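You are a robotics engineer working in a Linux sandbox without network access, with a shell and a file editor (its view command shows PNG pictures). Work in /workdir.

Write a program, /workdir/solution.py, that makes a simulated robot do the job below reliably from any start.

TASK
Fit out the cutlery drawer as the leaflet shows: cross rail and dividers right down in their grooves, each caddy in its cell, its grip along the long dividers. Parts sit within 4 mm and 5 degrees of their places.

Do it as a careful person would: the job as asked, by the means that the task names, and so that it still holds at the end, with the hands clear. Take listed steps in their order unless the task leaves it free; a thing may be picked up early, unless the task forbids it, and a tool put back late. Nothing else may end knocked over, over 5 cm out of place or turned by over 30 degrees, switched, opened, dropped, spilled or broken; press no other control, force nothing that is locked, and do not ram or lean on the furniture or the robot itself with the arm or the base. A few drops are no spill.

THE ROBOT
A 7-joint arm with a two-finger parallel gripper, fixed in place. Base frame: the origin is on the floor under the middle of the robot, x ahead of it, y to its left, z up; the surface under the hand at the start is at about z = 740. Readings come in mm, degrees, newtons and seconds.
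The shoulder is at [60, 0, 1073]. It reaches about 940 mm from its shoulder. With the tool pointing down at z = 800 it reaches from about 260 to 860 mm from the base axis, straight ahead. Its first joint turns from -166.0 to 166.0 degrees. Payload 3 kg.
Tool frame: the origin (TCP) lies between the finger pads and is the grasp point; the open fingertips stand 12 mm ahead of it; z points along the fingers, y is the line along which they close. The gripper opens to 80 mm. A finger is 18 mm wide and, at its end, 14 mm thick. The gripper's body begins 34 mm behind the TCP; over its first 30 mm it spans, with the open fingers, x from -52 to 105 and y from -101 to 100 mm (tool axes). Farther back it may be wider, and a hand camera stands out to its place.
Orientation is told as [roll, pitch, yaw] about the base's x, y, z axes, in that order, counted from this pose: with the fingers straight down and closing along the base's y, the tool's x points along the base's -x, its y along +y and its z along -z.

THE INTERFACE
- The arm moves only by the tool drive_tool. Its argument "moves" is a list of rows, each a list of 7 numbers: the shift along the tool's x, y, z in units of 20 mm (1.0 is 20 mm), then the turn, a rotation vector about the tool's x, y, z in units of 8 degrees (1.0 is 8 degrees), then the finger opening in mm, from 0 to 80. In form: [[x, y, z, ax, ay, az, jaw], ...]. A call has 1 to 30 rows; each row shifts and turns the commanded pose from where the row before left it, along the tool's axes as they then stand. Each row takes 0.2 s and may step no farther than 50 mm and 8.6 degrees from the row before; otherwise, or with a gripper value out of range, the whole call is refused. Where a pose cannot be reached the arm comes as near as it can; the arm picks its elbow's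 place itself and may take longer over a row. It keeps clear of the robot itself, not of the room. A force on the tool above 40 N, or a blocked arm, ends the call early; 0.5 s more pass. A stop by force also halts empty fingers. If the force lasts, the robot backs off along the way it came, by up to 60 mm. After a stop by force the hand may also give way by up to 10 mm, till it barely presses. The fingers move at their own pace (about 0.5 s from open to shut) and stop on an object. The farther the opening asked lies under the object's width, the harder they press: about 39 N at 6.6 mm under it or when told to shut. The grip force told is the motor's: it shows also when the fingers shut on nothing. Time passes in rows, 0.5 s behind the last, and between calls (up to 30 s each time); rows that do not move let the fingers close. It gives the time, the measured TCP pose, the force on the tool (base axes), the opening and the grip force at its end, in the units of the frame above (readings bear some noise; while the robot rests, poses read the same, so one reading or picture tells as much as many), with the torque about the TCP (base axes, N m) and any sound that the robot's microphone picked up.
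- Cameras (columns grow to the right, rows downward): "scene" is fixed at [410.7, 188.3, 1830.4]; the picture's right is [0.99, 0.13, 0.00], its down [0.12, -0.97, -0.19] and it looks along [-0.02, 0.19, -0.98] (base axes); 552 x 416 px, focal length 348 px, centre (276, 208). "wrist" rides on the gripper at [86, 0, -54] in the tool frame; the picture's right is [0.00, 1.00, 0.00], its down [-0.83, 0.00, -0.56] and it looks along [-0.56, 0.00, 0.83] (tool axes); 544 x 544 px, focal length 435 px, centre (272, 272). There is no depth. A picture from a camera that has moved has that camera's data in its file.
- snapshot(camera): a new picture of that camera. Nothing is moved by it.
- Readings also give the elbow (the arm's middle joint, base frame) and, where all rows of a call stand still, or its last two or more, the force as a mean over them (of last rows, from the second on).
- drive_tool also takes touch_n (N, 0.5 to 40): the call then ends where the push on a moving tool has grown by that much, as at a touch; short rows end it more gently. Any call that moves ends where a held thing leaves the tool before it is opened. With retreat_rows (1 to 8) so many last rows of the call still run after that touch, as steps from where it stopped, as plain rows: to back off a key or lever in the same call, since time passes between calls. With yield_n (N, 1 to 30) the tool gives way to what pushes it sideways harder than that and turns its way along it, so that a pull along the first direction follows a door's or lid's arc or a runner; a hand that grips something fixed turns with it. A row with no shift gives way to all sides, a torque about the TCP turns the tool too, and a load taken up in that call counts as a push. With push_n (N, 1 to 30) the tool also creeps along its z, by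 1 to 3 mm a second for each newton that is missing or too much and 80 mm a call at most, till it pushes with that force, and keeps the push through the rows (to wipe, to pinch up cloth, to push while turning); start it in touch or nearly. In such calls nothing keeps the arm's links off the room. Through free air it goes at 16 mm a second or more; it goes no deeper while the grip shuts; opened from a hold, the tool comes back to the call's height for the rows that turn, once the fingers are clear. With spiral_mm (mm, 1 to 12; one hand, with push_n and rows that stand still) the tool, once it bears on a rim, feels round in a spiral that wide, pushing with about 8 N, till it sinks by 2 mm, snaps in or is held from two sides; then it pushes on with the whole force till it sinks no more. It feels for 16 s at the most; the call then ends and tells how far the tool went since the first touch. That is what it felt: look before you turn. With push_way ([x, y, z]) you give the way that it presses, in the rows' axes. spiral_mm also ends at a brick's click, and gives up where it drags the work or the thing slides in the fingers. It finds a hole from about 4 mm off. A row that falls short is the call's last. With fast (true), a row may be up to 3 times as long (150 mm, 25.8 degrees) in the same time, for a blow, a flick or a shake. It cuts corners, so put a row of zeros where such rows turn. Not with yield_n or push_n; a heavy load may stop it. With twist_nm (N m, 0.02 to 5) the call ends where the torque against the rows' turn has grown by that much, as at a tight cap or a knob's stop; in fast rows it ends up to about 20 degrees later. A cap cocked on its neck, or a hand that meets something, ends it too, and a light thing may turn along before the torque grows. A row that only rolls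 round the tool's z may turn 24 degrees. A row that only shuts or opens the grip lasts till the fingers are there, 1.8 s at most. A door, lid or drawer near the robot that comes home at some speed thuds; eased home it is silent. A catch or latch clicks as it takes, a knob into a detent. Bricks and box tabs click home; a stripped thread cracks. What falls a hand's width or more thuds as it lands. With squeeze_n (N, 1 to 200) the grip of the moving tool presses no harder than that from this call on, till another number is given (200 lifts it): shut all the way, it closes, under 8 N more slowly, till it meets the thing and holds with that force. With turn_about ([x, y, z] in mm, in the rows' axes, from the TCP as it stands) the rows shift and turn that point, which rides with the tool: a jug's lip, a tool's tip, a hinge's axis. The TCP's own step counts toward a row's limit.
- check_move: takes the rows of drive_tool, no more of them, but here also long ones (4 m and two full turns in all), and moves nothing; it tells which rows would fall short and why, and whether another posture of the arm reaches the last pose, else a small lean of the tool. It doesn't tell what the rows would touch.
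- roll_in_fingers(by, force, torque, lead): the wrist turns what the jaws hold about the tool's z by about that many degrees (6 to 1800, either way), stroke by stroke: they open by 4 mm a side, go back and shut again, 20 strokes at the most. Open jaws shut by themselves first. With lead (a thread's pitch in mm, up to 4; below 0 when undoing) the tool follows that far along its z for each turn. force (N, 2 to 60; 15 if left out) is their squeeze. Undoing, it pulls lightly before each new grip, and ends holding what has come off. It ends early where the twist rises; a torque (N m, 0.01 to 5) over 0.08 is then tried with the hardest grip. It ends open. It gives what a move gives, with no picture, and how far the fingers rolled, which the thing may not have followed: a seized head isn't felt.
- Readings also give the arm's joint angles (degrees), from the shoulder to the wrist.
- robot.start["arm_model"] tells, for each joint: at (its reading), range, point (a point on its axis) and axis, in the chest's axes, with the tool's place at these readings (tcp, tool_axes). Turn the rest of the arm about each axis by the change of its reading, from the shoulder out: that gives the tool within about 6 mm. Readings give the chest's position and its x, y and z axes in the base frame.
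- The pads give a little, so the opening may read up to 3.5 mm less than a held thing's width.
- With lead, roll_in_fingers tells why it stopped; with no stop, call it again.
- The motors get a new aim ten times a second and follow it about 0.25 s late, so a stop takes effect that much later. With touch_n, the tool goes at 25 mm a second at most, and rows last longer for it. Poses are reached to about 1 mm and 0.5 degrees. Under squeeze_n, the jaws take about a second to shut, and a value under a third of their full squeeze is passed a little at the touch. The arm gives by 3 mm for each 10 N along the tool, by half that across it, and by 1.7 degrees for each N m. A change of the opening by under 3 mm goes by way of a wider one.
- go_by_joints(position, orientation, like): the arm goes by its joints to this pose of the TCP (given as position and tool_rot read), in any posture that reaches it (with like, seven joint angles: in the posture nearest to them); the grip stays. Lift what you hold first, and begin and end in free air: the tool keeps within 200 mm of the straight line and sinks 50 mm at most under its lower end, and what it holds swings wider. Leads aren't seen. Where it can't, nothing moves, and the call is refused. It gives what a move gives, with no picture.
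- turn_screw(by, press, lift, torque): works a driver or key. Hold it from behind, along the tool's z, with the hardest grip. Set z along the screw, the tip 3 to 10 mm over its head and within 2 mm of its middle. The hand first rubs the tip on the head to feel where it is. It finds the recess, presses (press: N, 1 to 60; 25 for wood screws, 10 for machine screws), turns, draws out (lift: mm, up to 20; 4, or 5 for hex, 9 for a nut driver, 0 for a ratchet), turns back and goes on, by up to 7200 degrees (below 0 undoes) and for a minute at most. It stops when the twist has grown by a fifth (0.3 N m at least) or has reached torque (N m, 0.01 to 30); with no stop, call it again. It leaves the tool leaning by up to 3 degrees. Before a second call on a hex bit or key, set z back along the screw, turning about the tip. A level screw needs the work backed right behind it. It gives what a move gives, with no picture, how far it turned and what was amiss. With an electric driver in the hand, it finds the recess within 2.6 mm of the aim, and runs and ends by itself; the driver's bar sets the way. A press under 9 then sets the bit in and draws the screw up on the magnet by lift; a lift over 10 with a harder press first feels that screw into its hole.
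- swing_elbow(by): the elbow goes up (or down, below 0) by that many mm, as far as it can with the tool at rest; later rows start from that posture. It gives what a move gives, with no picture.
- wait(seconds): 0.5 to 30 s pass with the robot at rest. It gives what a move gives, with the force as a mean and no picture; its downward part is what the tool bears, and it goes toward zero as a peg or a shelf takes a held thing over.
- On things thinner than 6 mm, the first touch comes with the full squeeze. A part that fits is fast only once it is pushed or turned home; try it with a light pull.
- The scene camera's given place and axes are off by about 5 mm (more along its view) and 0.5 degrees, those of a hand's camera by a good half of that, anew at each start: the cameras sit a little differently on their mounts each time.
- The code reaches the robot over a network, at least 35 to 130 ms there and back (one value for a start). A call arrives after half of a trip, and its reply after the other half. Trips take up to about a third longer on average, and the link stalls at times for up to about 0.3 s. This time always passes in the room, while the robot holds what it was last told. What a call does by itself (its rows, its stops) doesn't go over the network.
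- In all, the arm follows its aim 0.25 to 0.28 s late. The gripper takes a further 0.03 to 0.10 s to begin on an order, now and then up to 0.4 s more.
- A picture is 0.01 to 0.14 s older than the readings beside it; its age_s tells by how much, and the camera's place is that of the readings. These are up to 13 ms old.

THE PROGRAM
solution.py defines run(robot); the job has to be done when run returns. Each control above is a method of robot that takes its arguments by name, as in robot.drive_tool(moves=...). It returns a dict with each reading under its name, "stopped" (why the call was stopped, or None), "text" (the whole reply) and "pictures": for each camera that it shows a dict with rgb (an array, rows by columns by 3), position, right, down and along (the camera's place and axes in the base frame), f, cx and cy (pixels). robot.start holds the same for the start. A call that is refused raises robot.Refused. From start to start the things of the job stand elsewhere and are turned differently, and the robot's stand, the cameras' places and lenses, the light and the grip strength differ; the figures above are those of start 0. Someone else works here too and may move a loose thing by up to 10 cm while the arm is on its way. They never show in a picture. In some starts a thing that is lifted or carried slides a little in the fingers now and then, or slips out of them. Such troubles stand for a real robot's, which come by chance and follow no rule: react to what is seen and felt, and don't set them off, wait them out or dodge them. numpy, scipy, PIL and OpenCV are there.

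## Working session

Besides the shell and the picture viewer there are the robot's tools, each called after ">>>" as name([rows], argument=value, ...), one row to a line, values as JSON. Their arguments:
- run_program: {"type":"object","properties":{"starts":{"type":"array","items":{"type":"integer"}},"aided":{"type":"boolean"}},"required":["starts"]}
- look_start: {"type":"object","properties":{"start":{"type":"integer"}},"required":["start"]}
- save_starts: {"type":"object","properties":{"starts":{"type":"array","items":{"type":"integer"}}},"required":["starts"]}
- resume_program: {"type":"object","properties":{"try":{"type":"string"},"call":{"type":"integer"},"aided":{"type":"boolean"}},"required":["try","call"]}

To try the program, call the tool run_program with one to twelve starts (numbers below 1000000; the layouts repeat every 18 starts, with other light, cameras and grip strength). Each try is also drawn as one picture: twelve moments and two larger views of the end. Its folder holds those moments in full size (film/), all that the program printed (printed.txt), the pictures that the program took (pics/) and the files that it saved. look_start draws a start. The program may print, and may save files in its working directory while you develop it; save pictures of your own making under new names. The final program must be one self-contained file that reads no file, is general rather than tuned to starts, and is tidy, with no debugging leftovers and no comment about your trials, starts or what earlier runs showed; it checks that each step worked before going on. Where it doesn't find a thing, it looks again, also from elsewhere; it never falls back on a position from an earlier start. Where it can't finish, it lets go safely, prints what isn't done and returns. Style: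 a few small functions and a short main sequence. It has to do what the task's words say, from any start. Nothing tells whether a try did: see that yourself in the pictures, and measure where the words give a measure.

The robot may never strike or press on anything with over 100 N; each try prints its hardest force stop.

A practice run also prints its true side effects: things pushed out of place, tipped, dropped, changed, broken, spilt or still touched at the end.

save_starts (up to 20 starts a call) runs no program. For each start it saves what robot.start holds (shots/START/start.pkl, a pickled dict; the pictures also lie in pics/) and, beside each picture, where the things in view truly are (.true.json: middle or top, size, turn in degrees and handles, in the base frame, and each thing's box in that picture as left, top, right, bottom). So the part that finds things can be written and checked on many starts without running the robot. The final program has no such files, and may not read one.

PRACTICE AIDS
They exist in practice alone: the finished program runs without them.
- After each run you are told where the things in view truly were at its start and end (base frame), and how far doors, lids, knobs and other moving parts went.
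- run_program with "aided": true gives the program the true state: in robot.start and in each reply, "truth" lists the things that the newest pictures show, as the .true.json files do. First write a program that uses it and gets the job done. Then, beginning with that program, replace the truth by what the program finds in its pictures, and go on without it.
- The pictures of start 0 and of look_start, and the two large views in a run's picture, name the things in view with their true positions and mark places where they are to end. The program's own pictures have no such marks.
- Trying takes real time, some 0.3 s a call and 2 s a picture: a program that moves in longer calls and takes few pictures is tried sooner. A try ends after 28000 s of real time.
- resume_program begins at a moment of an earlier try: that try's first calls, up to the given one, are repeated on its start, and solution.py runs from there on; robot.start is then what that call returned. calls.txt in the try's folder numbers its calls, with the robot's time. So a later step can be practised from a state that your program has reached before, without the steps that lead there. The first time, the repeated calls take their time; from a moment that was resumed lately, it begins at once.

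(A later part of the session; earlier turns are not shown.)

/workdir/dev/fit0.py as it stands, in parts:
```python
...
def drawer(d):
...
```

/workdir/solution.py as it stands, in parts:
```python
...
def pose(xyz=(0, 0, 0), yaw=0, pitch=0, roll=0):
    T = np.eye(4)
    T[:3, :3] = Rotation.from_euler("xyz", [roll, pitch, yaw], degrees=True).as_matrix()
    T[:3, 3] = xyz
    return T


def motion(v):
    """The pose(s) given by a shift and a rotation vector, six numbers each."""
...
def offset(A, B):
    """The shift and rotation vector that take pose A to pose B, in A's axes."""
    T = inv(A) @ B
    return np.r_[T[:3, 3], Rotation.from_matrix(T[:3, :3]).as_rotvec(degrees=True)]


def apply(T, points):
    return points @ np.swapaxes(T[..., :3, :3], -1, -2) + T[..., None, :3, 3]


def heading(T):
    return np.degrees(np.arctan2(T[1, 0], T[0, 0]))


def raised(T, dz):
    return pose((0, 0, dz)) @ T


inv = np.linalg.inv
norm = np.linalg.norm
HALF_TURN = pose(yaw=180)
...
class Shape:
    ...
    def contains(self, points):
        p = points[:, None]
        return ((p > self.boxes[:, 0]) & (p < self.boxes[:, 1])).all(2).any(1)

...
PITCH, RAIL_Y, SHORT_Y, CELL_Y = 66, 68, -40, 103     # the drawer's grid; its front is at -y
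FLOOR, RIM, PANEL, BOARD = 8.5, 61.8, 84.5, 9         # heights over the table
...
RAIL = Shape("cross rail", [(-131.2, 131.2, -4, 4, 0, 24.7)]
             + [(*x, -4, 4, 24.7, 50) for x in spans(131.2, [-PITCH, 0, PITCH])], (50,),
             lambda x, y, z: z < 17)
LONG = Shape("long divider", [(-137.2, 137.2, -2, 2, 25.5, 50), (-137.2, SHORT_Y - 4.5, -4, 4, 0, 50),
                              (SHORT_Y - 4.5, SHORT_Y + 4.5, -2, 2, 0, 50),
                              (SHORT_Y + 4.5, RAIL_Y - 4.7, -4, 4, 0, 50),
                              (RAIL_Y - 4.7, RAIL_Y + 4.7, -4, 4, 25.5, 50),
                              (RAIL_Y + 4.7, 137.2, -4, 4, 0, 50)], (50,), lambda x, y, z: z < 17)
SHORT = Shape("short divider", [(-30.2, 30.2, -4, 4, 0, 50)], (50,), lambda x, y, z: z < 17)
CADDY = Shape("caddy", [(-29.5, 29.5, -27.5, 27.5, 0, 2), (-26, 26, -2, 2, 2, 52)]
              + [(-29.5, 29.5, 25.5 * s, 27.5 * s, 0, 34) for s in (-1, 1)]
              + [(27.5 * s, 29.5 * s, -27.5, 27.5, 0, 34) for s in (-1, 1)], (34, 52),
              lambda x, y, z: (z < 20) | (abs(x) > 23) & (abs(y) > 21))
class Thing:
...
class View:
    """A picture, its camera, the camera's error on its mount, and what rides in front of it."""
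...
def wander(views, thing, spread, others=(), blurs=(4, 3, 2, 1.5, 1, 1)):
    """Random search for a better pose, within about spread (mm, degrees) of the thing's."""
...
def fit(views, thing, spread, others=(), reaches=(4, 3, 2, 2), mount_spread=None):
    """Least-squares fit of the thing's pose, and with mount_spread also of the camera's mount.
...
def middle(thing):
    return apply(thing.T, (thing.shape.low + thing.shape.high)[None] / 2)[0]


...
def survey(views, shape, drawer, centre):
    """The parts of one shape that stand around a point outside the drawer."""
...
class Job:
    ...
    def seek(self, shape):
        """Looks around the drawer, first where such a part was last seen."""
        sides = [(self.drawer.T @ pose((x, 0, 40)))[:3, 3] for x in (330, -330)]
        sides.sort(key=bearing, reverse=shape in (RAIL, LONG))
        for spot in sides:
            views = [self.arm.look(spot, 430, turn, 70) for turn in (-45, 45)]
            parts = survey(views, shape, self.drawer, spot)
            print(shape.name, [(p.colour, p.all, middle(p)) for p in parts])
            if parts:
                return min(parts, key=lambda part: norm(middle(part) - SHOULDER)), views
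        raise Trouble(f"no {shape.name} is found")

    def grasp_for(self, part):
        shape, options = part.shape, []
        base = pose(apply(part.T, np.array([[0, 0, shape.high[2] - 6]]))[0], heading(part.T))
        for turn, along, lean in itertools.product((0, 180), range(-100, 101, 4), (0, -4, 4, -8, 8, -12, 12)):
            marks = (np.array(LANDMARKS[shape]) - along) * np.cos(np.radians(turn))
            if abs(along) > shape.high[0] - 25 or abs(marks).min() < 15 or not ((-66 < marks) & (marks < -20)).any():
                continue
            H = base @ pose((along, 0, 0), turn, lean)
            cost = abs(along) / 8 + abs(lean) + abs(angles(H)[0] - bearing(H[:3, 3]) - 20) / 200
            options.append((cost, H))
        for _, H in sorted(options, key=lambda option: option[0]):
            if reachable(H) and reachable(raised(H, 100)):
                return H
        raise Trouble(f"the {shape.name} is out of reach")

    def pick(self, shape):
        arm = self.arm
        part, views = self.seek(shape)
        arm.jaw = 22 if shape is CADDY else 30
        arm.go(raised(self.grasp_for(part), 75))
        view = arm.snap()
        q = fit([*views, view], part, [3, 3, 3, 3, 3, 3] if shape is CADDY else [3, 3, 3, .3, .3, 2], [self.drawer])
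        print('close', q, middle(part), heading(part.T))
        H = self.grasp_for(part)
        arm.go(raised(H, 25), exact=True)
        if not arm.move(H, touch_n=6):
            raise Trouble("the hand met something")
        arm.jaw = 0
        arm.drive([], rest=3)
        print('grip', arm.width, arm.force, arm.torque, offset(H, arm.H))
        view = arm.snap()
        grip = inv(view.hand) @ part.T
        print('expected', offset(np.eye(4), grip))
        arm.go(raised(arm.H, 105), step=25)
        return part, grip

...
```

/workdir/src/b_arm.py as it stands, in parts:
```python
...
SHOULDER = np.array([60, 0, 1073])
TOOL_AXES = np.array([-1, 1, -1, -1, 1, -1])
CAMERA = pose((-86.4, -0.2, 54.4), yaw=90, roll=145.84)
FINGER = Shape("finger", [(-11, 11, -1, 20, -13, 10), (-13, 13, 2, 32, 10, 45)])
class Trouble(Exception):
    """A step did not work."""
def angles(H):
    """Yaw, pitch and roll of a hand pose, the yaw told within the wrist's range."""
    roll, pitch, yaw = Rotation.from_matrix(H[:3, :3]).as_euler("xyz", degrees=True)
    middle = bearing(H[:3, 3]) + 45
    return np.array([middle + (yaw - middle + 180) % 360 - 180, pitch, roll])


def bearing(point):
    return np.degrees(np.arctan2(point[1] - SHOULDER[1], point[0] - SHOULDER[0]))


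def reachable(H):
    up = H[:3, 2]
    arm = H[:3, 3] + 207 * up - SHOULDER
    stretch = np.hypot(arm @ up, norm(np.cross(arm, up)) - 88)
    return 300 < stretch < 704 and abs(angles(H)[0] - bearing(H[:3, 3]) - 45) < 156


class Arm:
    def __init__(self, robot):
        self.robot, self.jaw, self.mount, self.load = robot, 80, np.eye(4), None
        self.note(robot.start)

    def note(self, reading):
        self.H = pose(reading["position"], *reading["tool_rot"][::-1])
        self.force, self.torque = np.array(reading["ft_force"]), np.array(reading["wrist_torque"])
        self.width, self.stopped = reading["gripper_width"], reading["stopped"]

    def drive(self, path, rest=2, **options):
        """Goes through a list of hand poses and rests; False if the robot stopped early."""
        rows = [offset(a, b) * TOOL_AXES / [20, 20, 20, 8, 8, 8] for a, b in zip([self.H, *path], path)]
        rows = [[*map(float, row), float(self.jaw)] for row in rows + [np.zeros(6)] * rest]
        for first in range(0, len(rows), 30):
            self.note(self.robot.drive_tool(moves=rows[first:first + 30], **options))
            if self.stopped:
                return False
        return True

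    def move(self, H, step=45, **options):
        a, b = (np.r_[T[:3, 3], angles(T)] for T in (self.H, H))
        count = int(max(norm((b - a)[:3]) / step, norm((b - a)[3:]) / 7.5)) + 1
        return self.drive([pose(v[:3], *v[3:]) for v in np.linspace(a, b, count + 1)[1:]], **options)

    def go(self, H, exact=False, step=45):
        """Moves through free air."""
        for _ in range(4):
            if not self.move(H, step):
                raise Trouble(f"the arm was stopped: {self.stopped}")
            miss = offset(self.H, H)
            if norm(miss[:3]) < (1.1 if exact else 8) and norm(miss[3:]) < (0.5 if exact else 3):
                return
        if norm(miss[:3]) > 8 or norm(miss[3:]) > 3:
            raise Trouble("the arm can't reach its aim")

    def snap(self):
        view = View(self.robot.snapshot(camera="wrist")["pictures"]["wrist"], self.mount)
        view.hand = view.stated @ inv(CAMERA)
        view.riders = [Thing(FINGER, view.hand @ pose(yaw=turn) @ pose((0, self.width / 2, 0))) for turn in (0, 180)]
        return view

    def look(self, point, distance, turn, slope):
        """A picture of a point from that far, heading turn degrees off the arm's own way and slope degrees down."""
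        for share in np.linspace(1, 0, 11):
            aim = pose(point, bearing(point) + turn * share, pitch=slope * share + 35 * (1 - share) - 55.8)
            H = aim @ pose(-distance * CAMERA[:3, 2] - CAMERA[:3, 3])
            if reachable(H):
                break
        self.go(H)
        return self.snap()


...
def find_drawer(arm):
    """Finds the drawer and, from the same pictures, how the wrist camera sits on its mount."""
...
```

View /workdir/pics/m0.png

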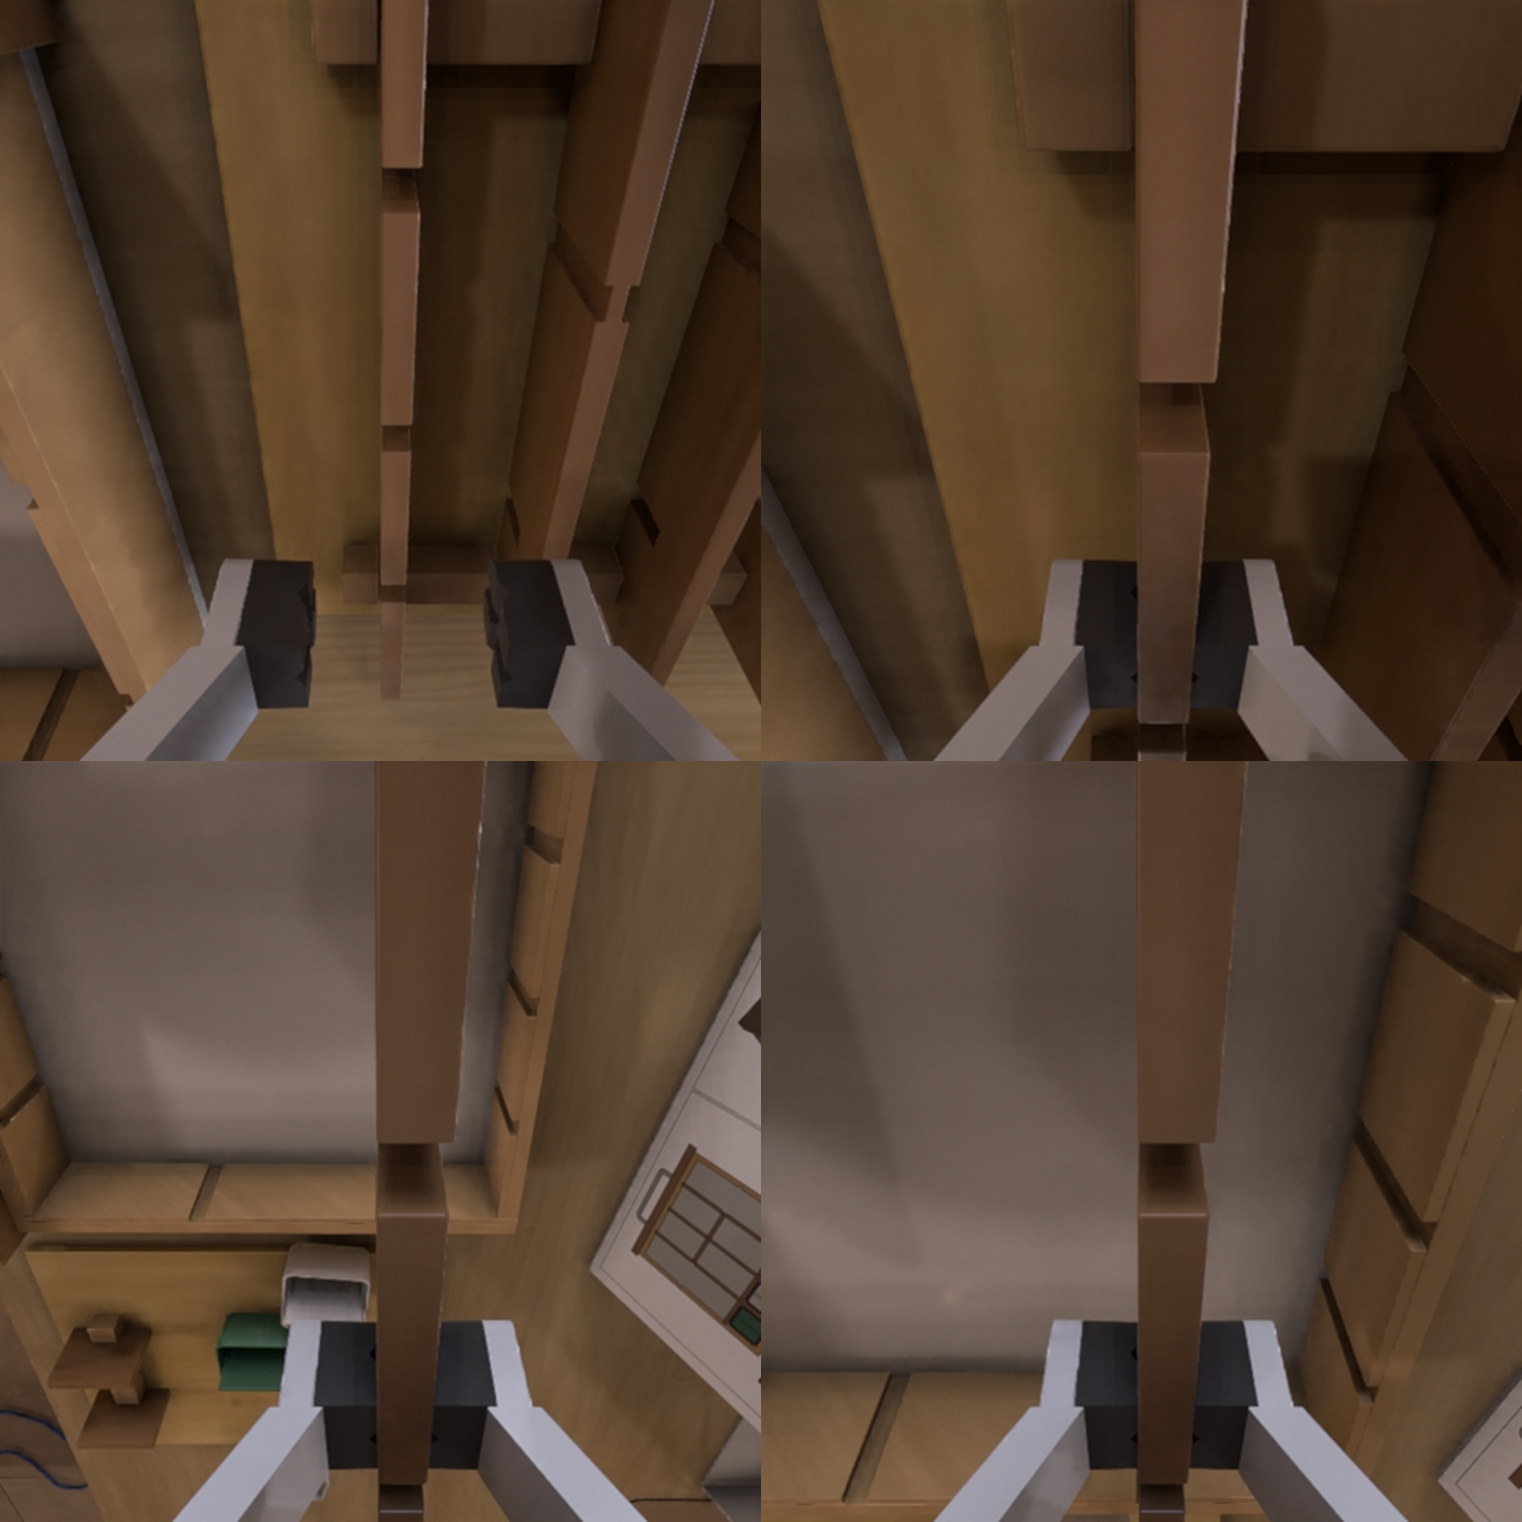

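```bash
cd /workdir; python3 - <<'E'
import re
s=open('src/b_arm.py').read()
old=s[s.index('class Arm:'):s.index('    def look(')]
new='''class Arm:
    """Hand poses are told as the wrist camera has them; the pose readings are put right to match."""

    def __init__(self, robot):
        self.robot, self.jaw, self.mount, self.gaps = robot, 80, np.eye(4), [np.zeros(6)]
        self.note(robot.start)
        self.aim = self.H

    def note(self, reading):
        self.told = pose(reading["position"], *reading["tool_rot"][::-1])
        gap = np.median(self.gaps, 0)
        self.H = pose(self.told[:3, 3]) @ motion(gap) @ pose(-self.told[:3, 3]) @ self.told
        self.wrench = np.array([reading["ft_force"], reading["wrist_torque"]])
        self.width, self.stopped = reading["gripper_width"], reading["stopped"]

    def drive(self, path, rest=2, **options):
        """Leads the aim through a list of hand poses and rests; False if the robot stopped early."""
        rows = [offset(a, b) * TOOL_AXES / [20, 20, 20, 8, 8, 8] for a, b in zip([self.aim, *path], path)]
        rows = [[*map(float, row), float(self.jaw)] for row in rows + [np.zeros(6)] * rest]
        for first in range(0, len(rows), 30):
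            self.note(self.robot.drive_tool(moves=rows[first:first + 30], **options))
            if self.stopped:
                self.aim = self.H
                return False
        self.aim = [self.aim, *path][-1]
        return True

    def move(self, H, step=45, **options):
        self.aim = self.H
        a, b = (np.r_[T[:3, 3], angles(T)] for T in (self.H, H))
        count = int(max(norm((b - a)[:3]) / step, norm((b - a)[3:]) / 7.5)) + 1
        return self.drive([pose(v[:3], *v[3:]) for v in np.linspace(a, b, count + 1)[1:]], **options)

    def go(self, H, exact=False, step=45):
        """Moves through free air."""
        for _ in range(4):
            if not self.move(H, step):
                raise Trouble(f"the arm was stopped: {self.stopped}")
            miss = offset(self.H, H)
            if norm(miss[:3]) < (0.9 if exact else 8) and norm(miss[3:]) < (0.45 if exact else 3):
                return
        if norm(miss[:3]) > 8 or norm(miss[3:]) > 3:
            raise Trouble("the arm can't reach its aim")

    def set_jaw(self, jaw):
        self.jaw = jaw
        self.drive([], rest=3)

    def snap(self):
        view = View(self.robot.snapshot(camera="wrist")["pictures"]["wrist"], self.mount)
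        view.hand = view.stated @ inv(CAMERA)
        view.riders = [Thing(FINGER, view.hand @ pose(yaw=turn) @ pose((0, self.width / 2, 0))) for turn in (0, 180)]
        self.gaps.append(offset(pose(self.told[:3, 3]), view.hand @ inv(self.told) @ pose(self.told[:3, 3])))
        return view

'''
s=s.replace(old,new).replace("pose((-86.4, -0.2, 54.4)","pose((-86.4, 0, 54.4)")
open('src/b_arm.py','w').write(s)
E
cat > src/d_job.py <<'E'


# ---------------------------------------------------------------- the job

HAND = np.array([(x, y, 32) for x in range(-54, 55, 9) for y in np.linspace(-103, 103, 27)]
                + [(x, y, 32) for x in range(-108, -54, 9) for y in range(-32, 33, 8)], float)
LANDMARKS = {RAIL: [-131, -PITCH, 0, PITCH, 131], LONG: [-137, SHORT_Y, 137], SHORT: [-30, 30], CADDY: [-26, 26]}
PLAN = [(RAIL, [("wood", pose((0, RAIL_Y, FLOOR)))]),
        (LONG, [("wood", pose((x, 0, FLOOR), 90)) for x in (0, -PITCH, PITCH)]),
        (SHORT, [("wood", pose((x, SHORT_Y, FLOOR))) for x in (-33, 33)]),
        (CADDY, [(colour, pose((x, CELL_Y, FLOOR), 90))
                 for colour, x in (("green", -99), ("white", -33), ("white", 33), ("green", 99))])]


def clear(H, things):
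    return not any(thing.shape.contains(apply(inv(thing.T) @ H, HAND)).any() for thing in things)


class Job:
    def __init__(self, arm):
        self.arm, self.drawer, self.placed, self.loose = arm, find_drawer(arm), [], []

    def contents(self):
        return [Thing(part.shape, self.drawer.T @ part.T) for part in self.placed]

    def seek(self, shape):
        """Looks around the drawer for parts of one shape."""
        sides = [(self.drawer.T @ pose((x, 0, 40)))[:3, 3] for x in (330, -330)]
        sides.sort(key=bearing, reverse=shape in (RAIL, LONG))
        for spot in sides:
            views = [self.arm.look(spot, 430, turn, 70) for turn in (-45, 45)]
            self.loose = survey(views, shape, self.drawer, spot)
            print('seek', shape.name, [(p.colour, p.all, middle(p)) for p in self.loose])
            if self.loose:
                return
        raise Trouble(f"no {shape.name} is found")

    def homes(self, shape, slot, grip):
        """The hand poses that would put a part so gripped in its slot, the best first."""
        ends = [self.drawer.T @ slot @ turn @ inv(grip) for turn in [np.eye(4), HALF_TURN][:1 if shape is LONG else 2]]
        ends = [H for H in ends if reachable(H) and reachable(raised(H, 130)) and clear(H, [self.drawer])]
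        return sorted(ends, key=lambda H: abs(angles(H)[0] - bearing(H[:3, 3]) - 20)
                      - 400 * (shape is CADDY) * (H[:3, 0] @ self.drawer.T[:3, 1]))

    def grasp_for(self, part, slot):
        shape, options = part.shape, []
        depth = 9 if shape in (RAIL, LONG) else 5
        base = pose(apply(part.T, np.array([[0, 0, shape.high[2] - depth]]))[0], heading(part.T))
        for turn, along, lean in itertools.product((0, 180), range(-100, 101, 4), range(-12, 13, 4)):
            marks = (np.array(LANDMARKS[shape]) - along) * np.cos(np.radians(turn))
            if abs(along) > shape.high[0] - 27 or abs(marks).min() < 15 or not ((-70 < marks) & (marks < -20)).any():
                continue
            H = base @ pose((along, 0, 0), turn, lean)
            cost = abs(along) / 8 + abs(lean) + abs(angles(H)[0] - bearing(H[:3, 3]) - 20) / 200
            options.append((cost, H))
        for _, H in sorted(options, key=lambda option: option[0]):
            if reachable(H) and reachable(raised(H, 100)) and self.homes(shape, slot, inv(H) @ part.T):
                return H
        raise Trouble(f"the {shape.name} is out of reach")

    def in_hand(self, view, shape, grip):
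        """The held part's pose in the hand as a picture shows it."""
        part = Thing(shape, view.hand @ grip)
        wander([view], part, [2, 0.4, 2, 0.3, 1.5, 0.3], blurs=(6, 4, 3, 2))
        quality = fit([view], part, [3, 1, 3, 0.3, 2, 1], reaches=(8, 5, 4, 3))
        print('  in hand', round(quality, 2), offset(np.eye(4), inv(view.hand) @ part.T))
        return inv(view.hand) @ part.T

    def pick(self, part, slot):
        arm, shape = self.arm, part.shape
        arm.jaw = 22
        H = self.grasp_for(part, slot)
        arm.go(raised(H, max(100, min(200, arm.H[2, 3] - H[2, 3]))))
        arm.go(raised(H, 75))
        view, before = arm.snap(), part.T
        others = [self.drawer, *(other for other in self.loose if other is not part)]
        if shape is CADDY:
            wander([view], part, [2, 2, 3, 4, 4, 2], others, blurs=(5, 4, 3, 2, 1.5))
            quality = fit([view], part, [3, 3, 3, 5, 5, 3], others, reaches=(6, 4, 3, 2))
        else:
            part.T = pose((*part.T[:2, 3], self.drawer.T[2, 3] + BOARD), heading(part.T))
            quality = fit([view], part, [3, 3, 0, 0, 0, 2], others, reaches=(8, 6, 4, 3, 2))
        print('  close', round(quality, 2), middle(part), angles(part.T), 'moved', offset(before, part.T))
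        if quality < 0.55:
            raise Trouble(f"the {shape.name} isn't where it was")
        H = self.grasp_for(part, slot)
        arm.go(raised(H, 25), exact=True)
        if not arm.move(H, touch_n=6):
            raise Trouble("the hand met something")
        arm.set_jaw(0)
        print('  grip', arm.width, arm.wrench.ravel())
        view = arm.snap()
        grip = inv(view.hand) @ part.T
        print('  expected', offset(np.eye(4), grip))
        seen = self.in_hand(view, shape, grip)
        arm.go(raised(arm.H, 105), step=25)
        return grip, seen

    def exact_slot(self, shape, slot):
        """A slot's pose in the drawer, given the play of the parts that it is made of."""
        if shape is LONG:
            return pose((self.placed[0].T[:3, 3] - [0, RAIL_Y, FLOOR]) * [0.5, 0.5, 0]) @ slot
        if shape is SHORT:
            grooves = [(part.T @ pose((SHORT_Y, 0, 0)))[:3, 3] for part in self.placed if part.shape is LONG]
            left, right = sorted((at for at in grooves if abs(at[0] - slot[0, 3]) < 40), key=lambda at: at[0])
            return pose((*(left + right)[:2] / 2, FLOOR), np.degrees(np.arctan2(*(right - left)[1::-1])))
        return slot

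    def put(self, shape, slot, grip, seen):
        arm = self.arm
        H = self.homes(shape, slot, grip)[0]
        over = pose(self.drawer.T[:3, :3] @ (-slot[:3, 3] * [0.5, 1, 0])) @ H
        arm.go(raised(over, 130))
        views = [arm.snap()]
        arm.go(raised(H, 75))
        views.append(arm.snap())
        now = self.in_hand(views[-1], shape, seen)
        change = offset(seen, now)
        if shape is CADDY:
            grip = now
        else:
            bias = offset(seen, grip) * [1, 0, 1, 0, 1, 0]
            grip = now @ motion(bias)
        for view in views:
            view.riders.append(Thing(shape, view.hand @ grip))
        before = self.drawer.T
        quality = fit(views, self.drawer, [2, 2, 0, 0, 0, 1], self.contents(), reaches=(8, 5, 3, 2, 2))
        print('  slid', change, 'drawer', round(quality, 2), offset(before, self.drawer.T))
        H = self.homes(shape, self.exact_slot(shape, slot), grip)[0]
        feel_in(arm, shape, H @ grip, grip)
        arm.set_jaw(16)
        arm.go(raised(arm.H, 90), step=20)
        self.placed.append(Thing(shape, slot))

    def inspect(self):
        view = self.arm.look((self.drawer.T @ pose((0, 15, 40)))[:3, 3], 300, 40, 62)
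        before = self.drawer.T
        quality = fit([view], self.drawer, [2, 2, 0, 0, 0, 1], self.contents(), reaches=(8, 5, 3, 2, 2))
        print('  inspect drawer', round(quality, 2), offset(before, self.drawer.T))
        things = self.contents()
        for part, thing in zip(self.placed, things):
            quality = fit([view], thing, [1, 0.5, 2, 0.3, 1, 0.3], [self.drawer, *(t for t in things if t is not thing)])
            part.T = inv(self.drawer.T) @ thing.T
            if part is self.placed[-1] or part.shape is LONG and len(self.placed) < 6:
                print('    ', part.shape.name, round(quality, 2), part.T[:3, 3], angles(part.T))


def feel_in(arm, shape, home, grip):
    """Lowers the held part to its home step by step, one end ahead, feeling for the way where it meets an edge."""
    half, rim = shape.high[0], RIM - FLOOR
    tilt = 0 if shape is CADDY else np.degrees((1.5 + half / 70) / half)

    def hand(x, y, z, yaw):
        return home @ pose((x, y, z), yaw, tilt * np.clip((z - rim + 13) / 5, 0, 1)) @ inv(grip)

    aim = np.array([0, 0, rim + 7, 0.0])
    arm.go(hand(*aim), exact=True)
    arm.drive([], rest=4)
    free, tries = arm.wrench, 0
    for _ in range(70):
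        at = offset(home, arm.H @ grip)
        force, torque = (arm.wrench - free) @ home[:3, :3]
        torque = torque - np.cross(apply(inv(home), arm.H[None, :3, 3])[0] * [-1, -1, 0] / 1000, force)
        met = force[2] > 2.2 or abs(torque[1]) > 0.17
        if met or VERBOSE:
            print('    aim', aim, 'at', at, 'F', force, 'M', torque * 10, arm.stopped or '')
        if at[2] < 3 and force[2] > 5 or at[2] < -3:
            return
        if met and at[2] >= 3 and tries % 3 < 2:
            end = -np.sign(torque[1]) * (abs(torque[1]) > half * force[2] / 2500 and at[2] > rim - 15)
            size = min(1.5 + 0.4 * tries, 3.5)
            aim[0] = np.clip(aim[0] - 0.6 * end, -2, 2)
            sway = np.array([0, 0.5, 0, np.degrees(end / half) / 2] if end else [0, 0.8, 0, 0]) * size
            path = [aim + sway * np.sin(a) + [0.3 * size * np.sin(a / 2) * (not end), 0, 0, 0]
                    for a in np.linspace(0, 4 * np.pi, 17)[1:]]
            tries += 1
        else:
            tries += met
            edges = [rim - 2, 0] + [24.7] * (shape is LONG)
            below = max((edge + 3 for edge in edges if edge - 7 < aim[2]), default=3)
            aim[2] -= 1 if met else max(2, min(8, aim[2] - below))
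            aim[:2] += (0.1 * force[:2] * (abs(force[:2]) > 1.5)).clip(-0.5, 0.5)
            path = [aim]
        if tries > 12:
            break
        arm.drive([hand(*v) for v in path], rest=3, touch_n=15)
    raise Trouble(f"the {shape.name} won't go in")


def run(robot):
    job = Job(Arm(robot))
    for shape, slots in PLAN:
        job.seek(shape)
        slots = list(slots)
        while slots:
            part = min(job.loose, key=lambda part: norm(middle(part) - SHOULDER))
            index = [colour for colour, _ in slots].index(part.colour)
            print('PART', shape.name, part.colour)
            job.put(shape, slots[index][1], *job.pick(part, slots[index][1]))
            job.loose.remove(part)
            del slots[index]
            job.inspect()
E
cat > dev/trail.py <<'E'


import pickle, traceback
VERBOSE = False
np.set_printoptions(suppress=True, linewidth=200, precision=1)
_run = run
def run(robot):
    log = []
    class Rec:
        start = robot.start
        def __getattr__(s, k): return getattr(robot, k)
        def snapshot(s, camera):
            o = robot.snapshot(camera=camera); log.append((camera, o['pictures'][camera], _arm[0].width, _arm[0].mount, o.get('truth'))); return o
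    _arm = []
    init = Arm.__init__
    def spy(self, r):
        _arm.append(self); init(self, r)
    Arm.__init__ = spy
    try:
        _run(Rec())
    except Exception:
        print(traceback.format_exc()[-600:])
    finally:
        Arm.__init__ = init
        pickle.dump(log, open('log.pkl', 'wb'))
E
cat src/*.py dev/trail.py | sed 's/^VERBOSE = False/VERBOSE = True/' > solution.py; python3 -c "import solution"
```

```text
(no output)
```

>>> run_program(starts=[4], aided=true)

```text
start 4: the program ran to its end; ended at 126 s after 53 calls; force stops 0; side effects: cd rail is still touched; picture: runs/011_start4/film.png
truly, at the start (base frame, mm): cutlery drawer box middle [299.0, 410.0, 782.0], turned -44.0 degrees; notched cross rail middle [109.0, 551.0, 774.0], turned 44.0 degrees; long divider middle [4.0, 658.0, 774.0], turned 44.0 degrees; long divider middle [39.0, 622.0, 774.0], turned 44.0 degrees; long divider middle [74.0, 586.0, 774.0], turned 44.0 degrees; short divider middle [425.0, 121.0, 774.0], turned 46.0 degrees; short divider middle [483.0, 66.0, 774.0], turned 46.0 degrees; green caddy middle [511.0, 206.0, 775.0], turned 135.0 degrees; white caddy middle [654.0, 91.0, 772.0], turned 36.0 degrees; white caddy middle [497.0, 294.0, 775.0], turned -50.0 degrees; green caddy middle [653.0, 213.0, 775.0], turned 62.0 degrees; cutlery drawer parts board middle [527.0, 169.0, 752.0], turned -44.0 degrees
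truly, at the end (base frame, mm): cutlery drawer box middle [299.0, 410.0, 782.0], turned -44.0 degrees; notched cross rail middle [368.0, 474.0, 800.0], turned 136.0 degrees; long divider middle [4.0, 658.0, 774.0], turned 44.0 degrees; long divider middle [39.0, 622.0, 774.0], turned 44.0 degrees; long divider middle [74.0, 586.0, 774.0], turned 44.0 degrees; white caddy middle [654.0, 91.0, 772.0], turned 36.0 degrees; white caddy middle [497.0, 294.0, 775.0], turned -50.0 degrees; green caddy middle [653.0, 213.0, 775.0], turned 62.0 degrees; cutlery drawer leaflet middle [586.0, 657.0, 873.0], turned -53.0 degrees; cutlery drawer parts board middle [527.0, 169.0, 752.0], turned -44.0 degrees; cutlery drawer parts board middle [57.0, 604.0, 752.0], turned -46.0 degrees
1 -0.4 -0.3] 
    aim [ 0.   0.  52.3  0. ] at [-1.4 -0.3 52.6 -0.2  1.7 -0.1] F [ 0.8 -1.3 -1. ] M [ 0.1 -0.5 -0.1] 
    aim [ 0.   0.  50.3  0. ] at [-1.9 -0.  50.6 -0.2  1.7 -0.1] F [-0.4  0.  -1.1] M [ 0.1 -0.1  0. ] 
    aim [ 0.   0.  48.3  0. ] at [-2.   0.  48.7 -0.2  1.7 -0.1] F [-0.5 -0.2 -1.1] M [ 0.1 -0.5  0.2] 
    aim [ 0.   0.  46.3  0. ] at [-1.8  0.2 47.1 -0.3  1.9 -0. ] F [0.4 0.3 0.6] M [-0.2  1.5 -0.1] 
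    aim [ 0.   0.  44.3  0. ] at [-2.5 -0.4 45.6 -0.3  1.9 -0. ] F [ 0.5 -0.1  2.8] M [-0.3  4.1  0. ] 
    aim [ 0.6  0.  44.3  0. ] at [-1.5 -0.6 45.  -0.2  1.6 -0.2] F [0.8 0.3 2.2] M [-0.4  3.6 -0.2] 
    aim [ 1.2  0.  44.3  0. ] at [-0.2 -0.9 45.1 -0.4  1.3  0.2] F [-0.4 -0.3 -0. ] M [0.2 1.1 0.3] 
    aim [ 1.2  0.  36.3  0. ] at [-0.2 -1.4 37.4 -0.5  0.4  0.1] F [1.4 0.3 2.9] M [-0.4  3.9 -0.1] 
    aim [ 1.2  0.  35.3  0. ] at [-0.2 -1.4 37.3 -0.4  0.4  0. ] F [ 1.6 -0.5  2.1] M [0.  3.3 0.2] 
    aim [ 1.2  0.  35.3  0. ] at [-0.6 -0.5 36.1 -0.3  0.2 -0.1] F [ 0.   0.8 -0.2] M [ 0.2  0.7 -0.2] 
    aim [ 1.2  0.  27.3  0. ] at [-1.1  0.1 29.1 -0.3  0.6  0. ] F [ 2.3 -1.1  2.2] M [0.1 3.6 0.3] 
    aim [ 1.2  0.  27.3  0. ] at [-0.9 -0.3 28.9 -0.3  0.3  0. ] F [ 0.4 -0.6  2.9] M [0.  2.2 1. ] 
    aim [ 1.2  0.  26.3  0. ] at [-0.9 -0.4 28.9 -0.2  0.3  0. ] F [0.2 1.  4.9] M [0.4 2.5 0.9] 
    aim [ 1.2  0.  26.3  0. ] at [-0.4 -1.1 28.9 -0.4  0.2  0. ] F [ 0.3 -1.8  4. ] M [-0.3  0.9  0.6] 
    aim [ 1.2  0.  26.3  0. ] at [-0.9 -1.1 28.9 -0.4  0.1  0. ] F [ 0.3 -0.8  3.9] M [-0.5  0.4  0.7] 
    aim [ 1.2  0.  25.3  0. ] at [-0.8 -1.2 28.9 -0.2  0.1 -0.1] F [0.2 1.  7.2] M [0.3 1.5 0. ] 
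    aim [ 1.2  0.  25.3  0. ] at [-0.4 -1.3 28.8 -0.4  0.1  0. ] F [ 0.2 -0.4  5.9] M [-0.3  0.5  1.2] 
    aim [ 1.2  0.  25.3  0. ] at [-1.  -1.6 28.8 -0.3  0.   0. ] F [-1.8 -0.7  4.5] M [0.6 1.2 1.8] 
    aim [ 1.   0.  24.3  0. ] at [-0.9 -1.6 28.8 -0.5  0.   0. ] F [ 0.3 -0.3  7.5] M [-0.1  1.9  1.6] 
Traceback (most recent call last):
  File "solution.py", line 682, in run
    _run(Rec())
    ~~~~^^^^^^^
  File "solution.py", line 659, in run
    job.put(shape, slots[index][1], *job.pick(part, slots[index][1]))
    ~~~~~~~^^^^^^^^^^^^^^^^^^^^^^^^^^^^^^^^^^^^^^^^^^^^^^^^^^^^^^^^^^
  File "solution.py", line 590, in put
    feel_in(arm, shape, H @ grip, grip)
    ~~~~~~~^^^^^^^^^^^^^^^^^^^^^^^^^^^^
  File "solution.py", line 647, in feel_in
    raise Trouble(f"the {shape.name} won't go in")
<run_path>.Trouble: the cross rail won't go in
```

```bash
cd /workdir; head -22 runs/011_start4/printed.txt; ls runs/011_start4/film runs/011_start4/pics | tr '\n' ' '
```

```text
drawer [0.89, 0.73]
drawer 0.8563909 [317.1 427.6 740.2] -43.93970293126607 mount [-4.1 -1.9 -3.6 -0.1  0.1 -0.1]
seek cross rail [('wood', [0.86, 0.68, 0.69], array([109.6, 550.1, 774.2]))]
PART cross rail wood
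  close 0.86 [109.2 549.8 774.2] [44.5  0.   0. ] moved [-0.6  0.1 -0.   0.1  0.1  0. ]
  grip 7.6 [-0.4 -0.5 -0.4 -0.   0.1 -0. ]
  expected [ 16.3  -0.  -40.3   0.   -0.2   0.2]
  in hand 0.94 [ 16.1  -0.4 -40.4  -0.   -0.1   0.2]
  in hand 0.77 [ 17.8  -0.  -40.7   0.4  -0.8   0.1]
  slid [ 1.7  0.4 -0.4  0.4 -0.7 -0.1] drawer 0.88 [ 0.  -0.2  0.   0.   0.  -0. ]
    aim [ 0.   0.  60.3  0. ] at [ 0.  -0.3 59.8 -0.2  1.7 -0.1] F [0. 0. 0.] M [0. 0. 0.] 
    aim [ 0.   0.  54.3  0. ] at [-1.2 -0.5 54.2 -0.2  1.7 -0.1] F [-0.6 -0.2 -1.2] M [ 0.1 -0.4 -0.3] 
    aim [ 0.   0.  52.3  0. ] at [-1.4 -0.3 52.6 -0.2  1.7 -0.1] F [ 0.8 -1.3 -1. ] M [ 0.1 -0.5 -0.1] 
    aim [ 0.   0.  50.3  0. ] at [-1.9 -0.  50.6 -0.2  1.7 -0.1] F [-0.4  0.  -1.1] M [ 0.1 -0.1  0. ] 
    aim [ 0.   0.  48.3  0. ] at [-2.   0.  48.7 -0.2  1.7 -0.1] F [-0.5 -0.2 -1.1] M [ 0.1 -0.5  0.2] 
    aim [ 0.   0.  46.3  0. ] at [-1.8  0.2 47.1 -0.3  1.9 -0. ] F [0.4 0.3 0.6] M [-0.2  1.5 -0.1] 
    aim [ 0.   0.  44.3  0. ] at [-2.5 -0.4 45.6 -0.3  1.9 -0. ] F [ 0.5 -0.1  2.8] M [-0.3  4.1  0. ] 
    aim [ 0.6  0.  44.3  0. ] at [-1.5 -0.6 45.  -0.2  1.6 -0.2] F [0.8 0.3 2.2] M [-0.4  3.6 -0.2] 
    aim [ 1.2  0.  44.3  0. ] at [-0.2 -0.9 45.1 -0.4  1.3  0.2] F [-0.4 -0.3 -0. ] M [0.2 1.1 0.3] 
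    aim [ 1.2  0.  36.3  0. ] at [-0.2 -1.4 37.4 -0.5  0.4  0.1] F [1.4 0.3 2.9] M [-0.4  3.9 -0.1] 
    aim [ 1.2  0.  35.3  0. ] at [-0.2 -1.4 37.3 -0.4  0.4  0. ] F [ 1.6 -0.5  2.1] M [0.  3.3 0.2] 
    aim [ 1.2  0.  35.3  0. ] at [-0.6 -0.5 36.1 -0.3  0.2 -0.1] F [ 0.   0.8 -0.2] M [ 0.2  0.7 -0.2] 
runs/011_start4/film: 00_0s.png 01_8s.png 02_15s.png 03_31s.png 04_57s.png 05_64s.png 06_75s.png 07_81s.png 08_93s.png 09_104s.png 10_110s.png 11_126s.png  runs/011_start4/pics: 000_scene.json 000_scene.png 000_wrist.json 000_wrist.png 001_scene.json 001_scene.png 004_wrist.json 004_wrist.png 006_wrist.json 006_wrist.png 009_wrist.json 009_wrist.png 011_wrist.json 011_wrist.png 014_wrist.json 014_wrist.png 017_wrist.json 017_wrist.png 019_wrist.json 019_wrist.png 023_wrist.json 023_wrist.png 031_wrist.json 031_wrist.png 035_wrist.json 035_wrist.png 038_wrist.json 038_wrist.png 
```

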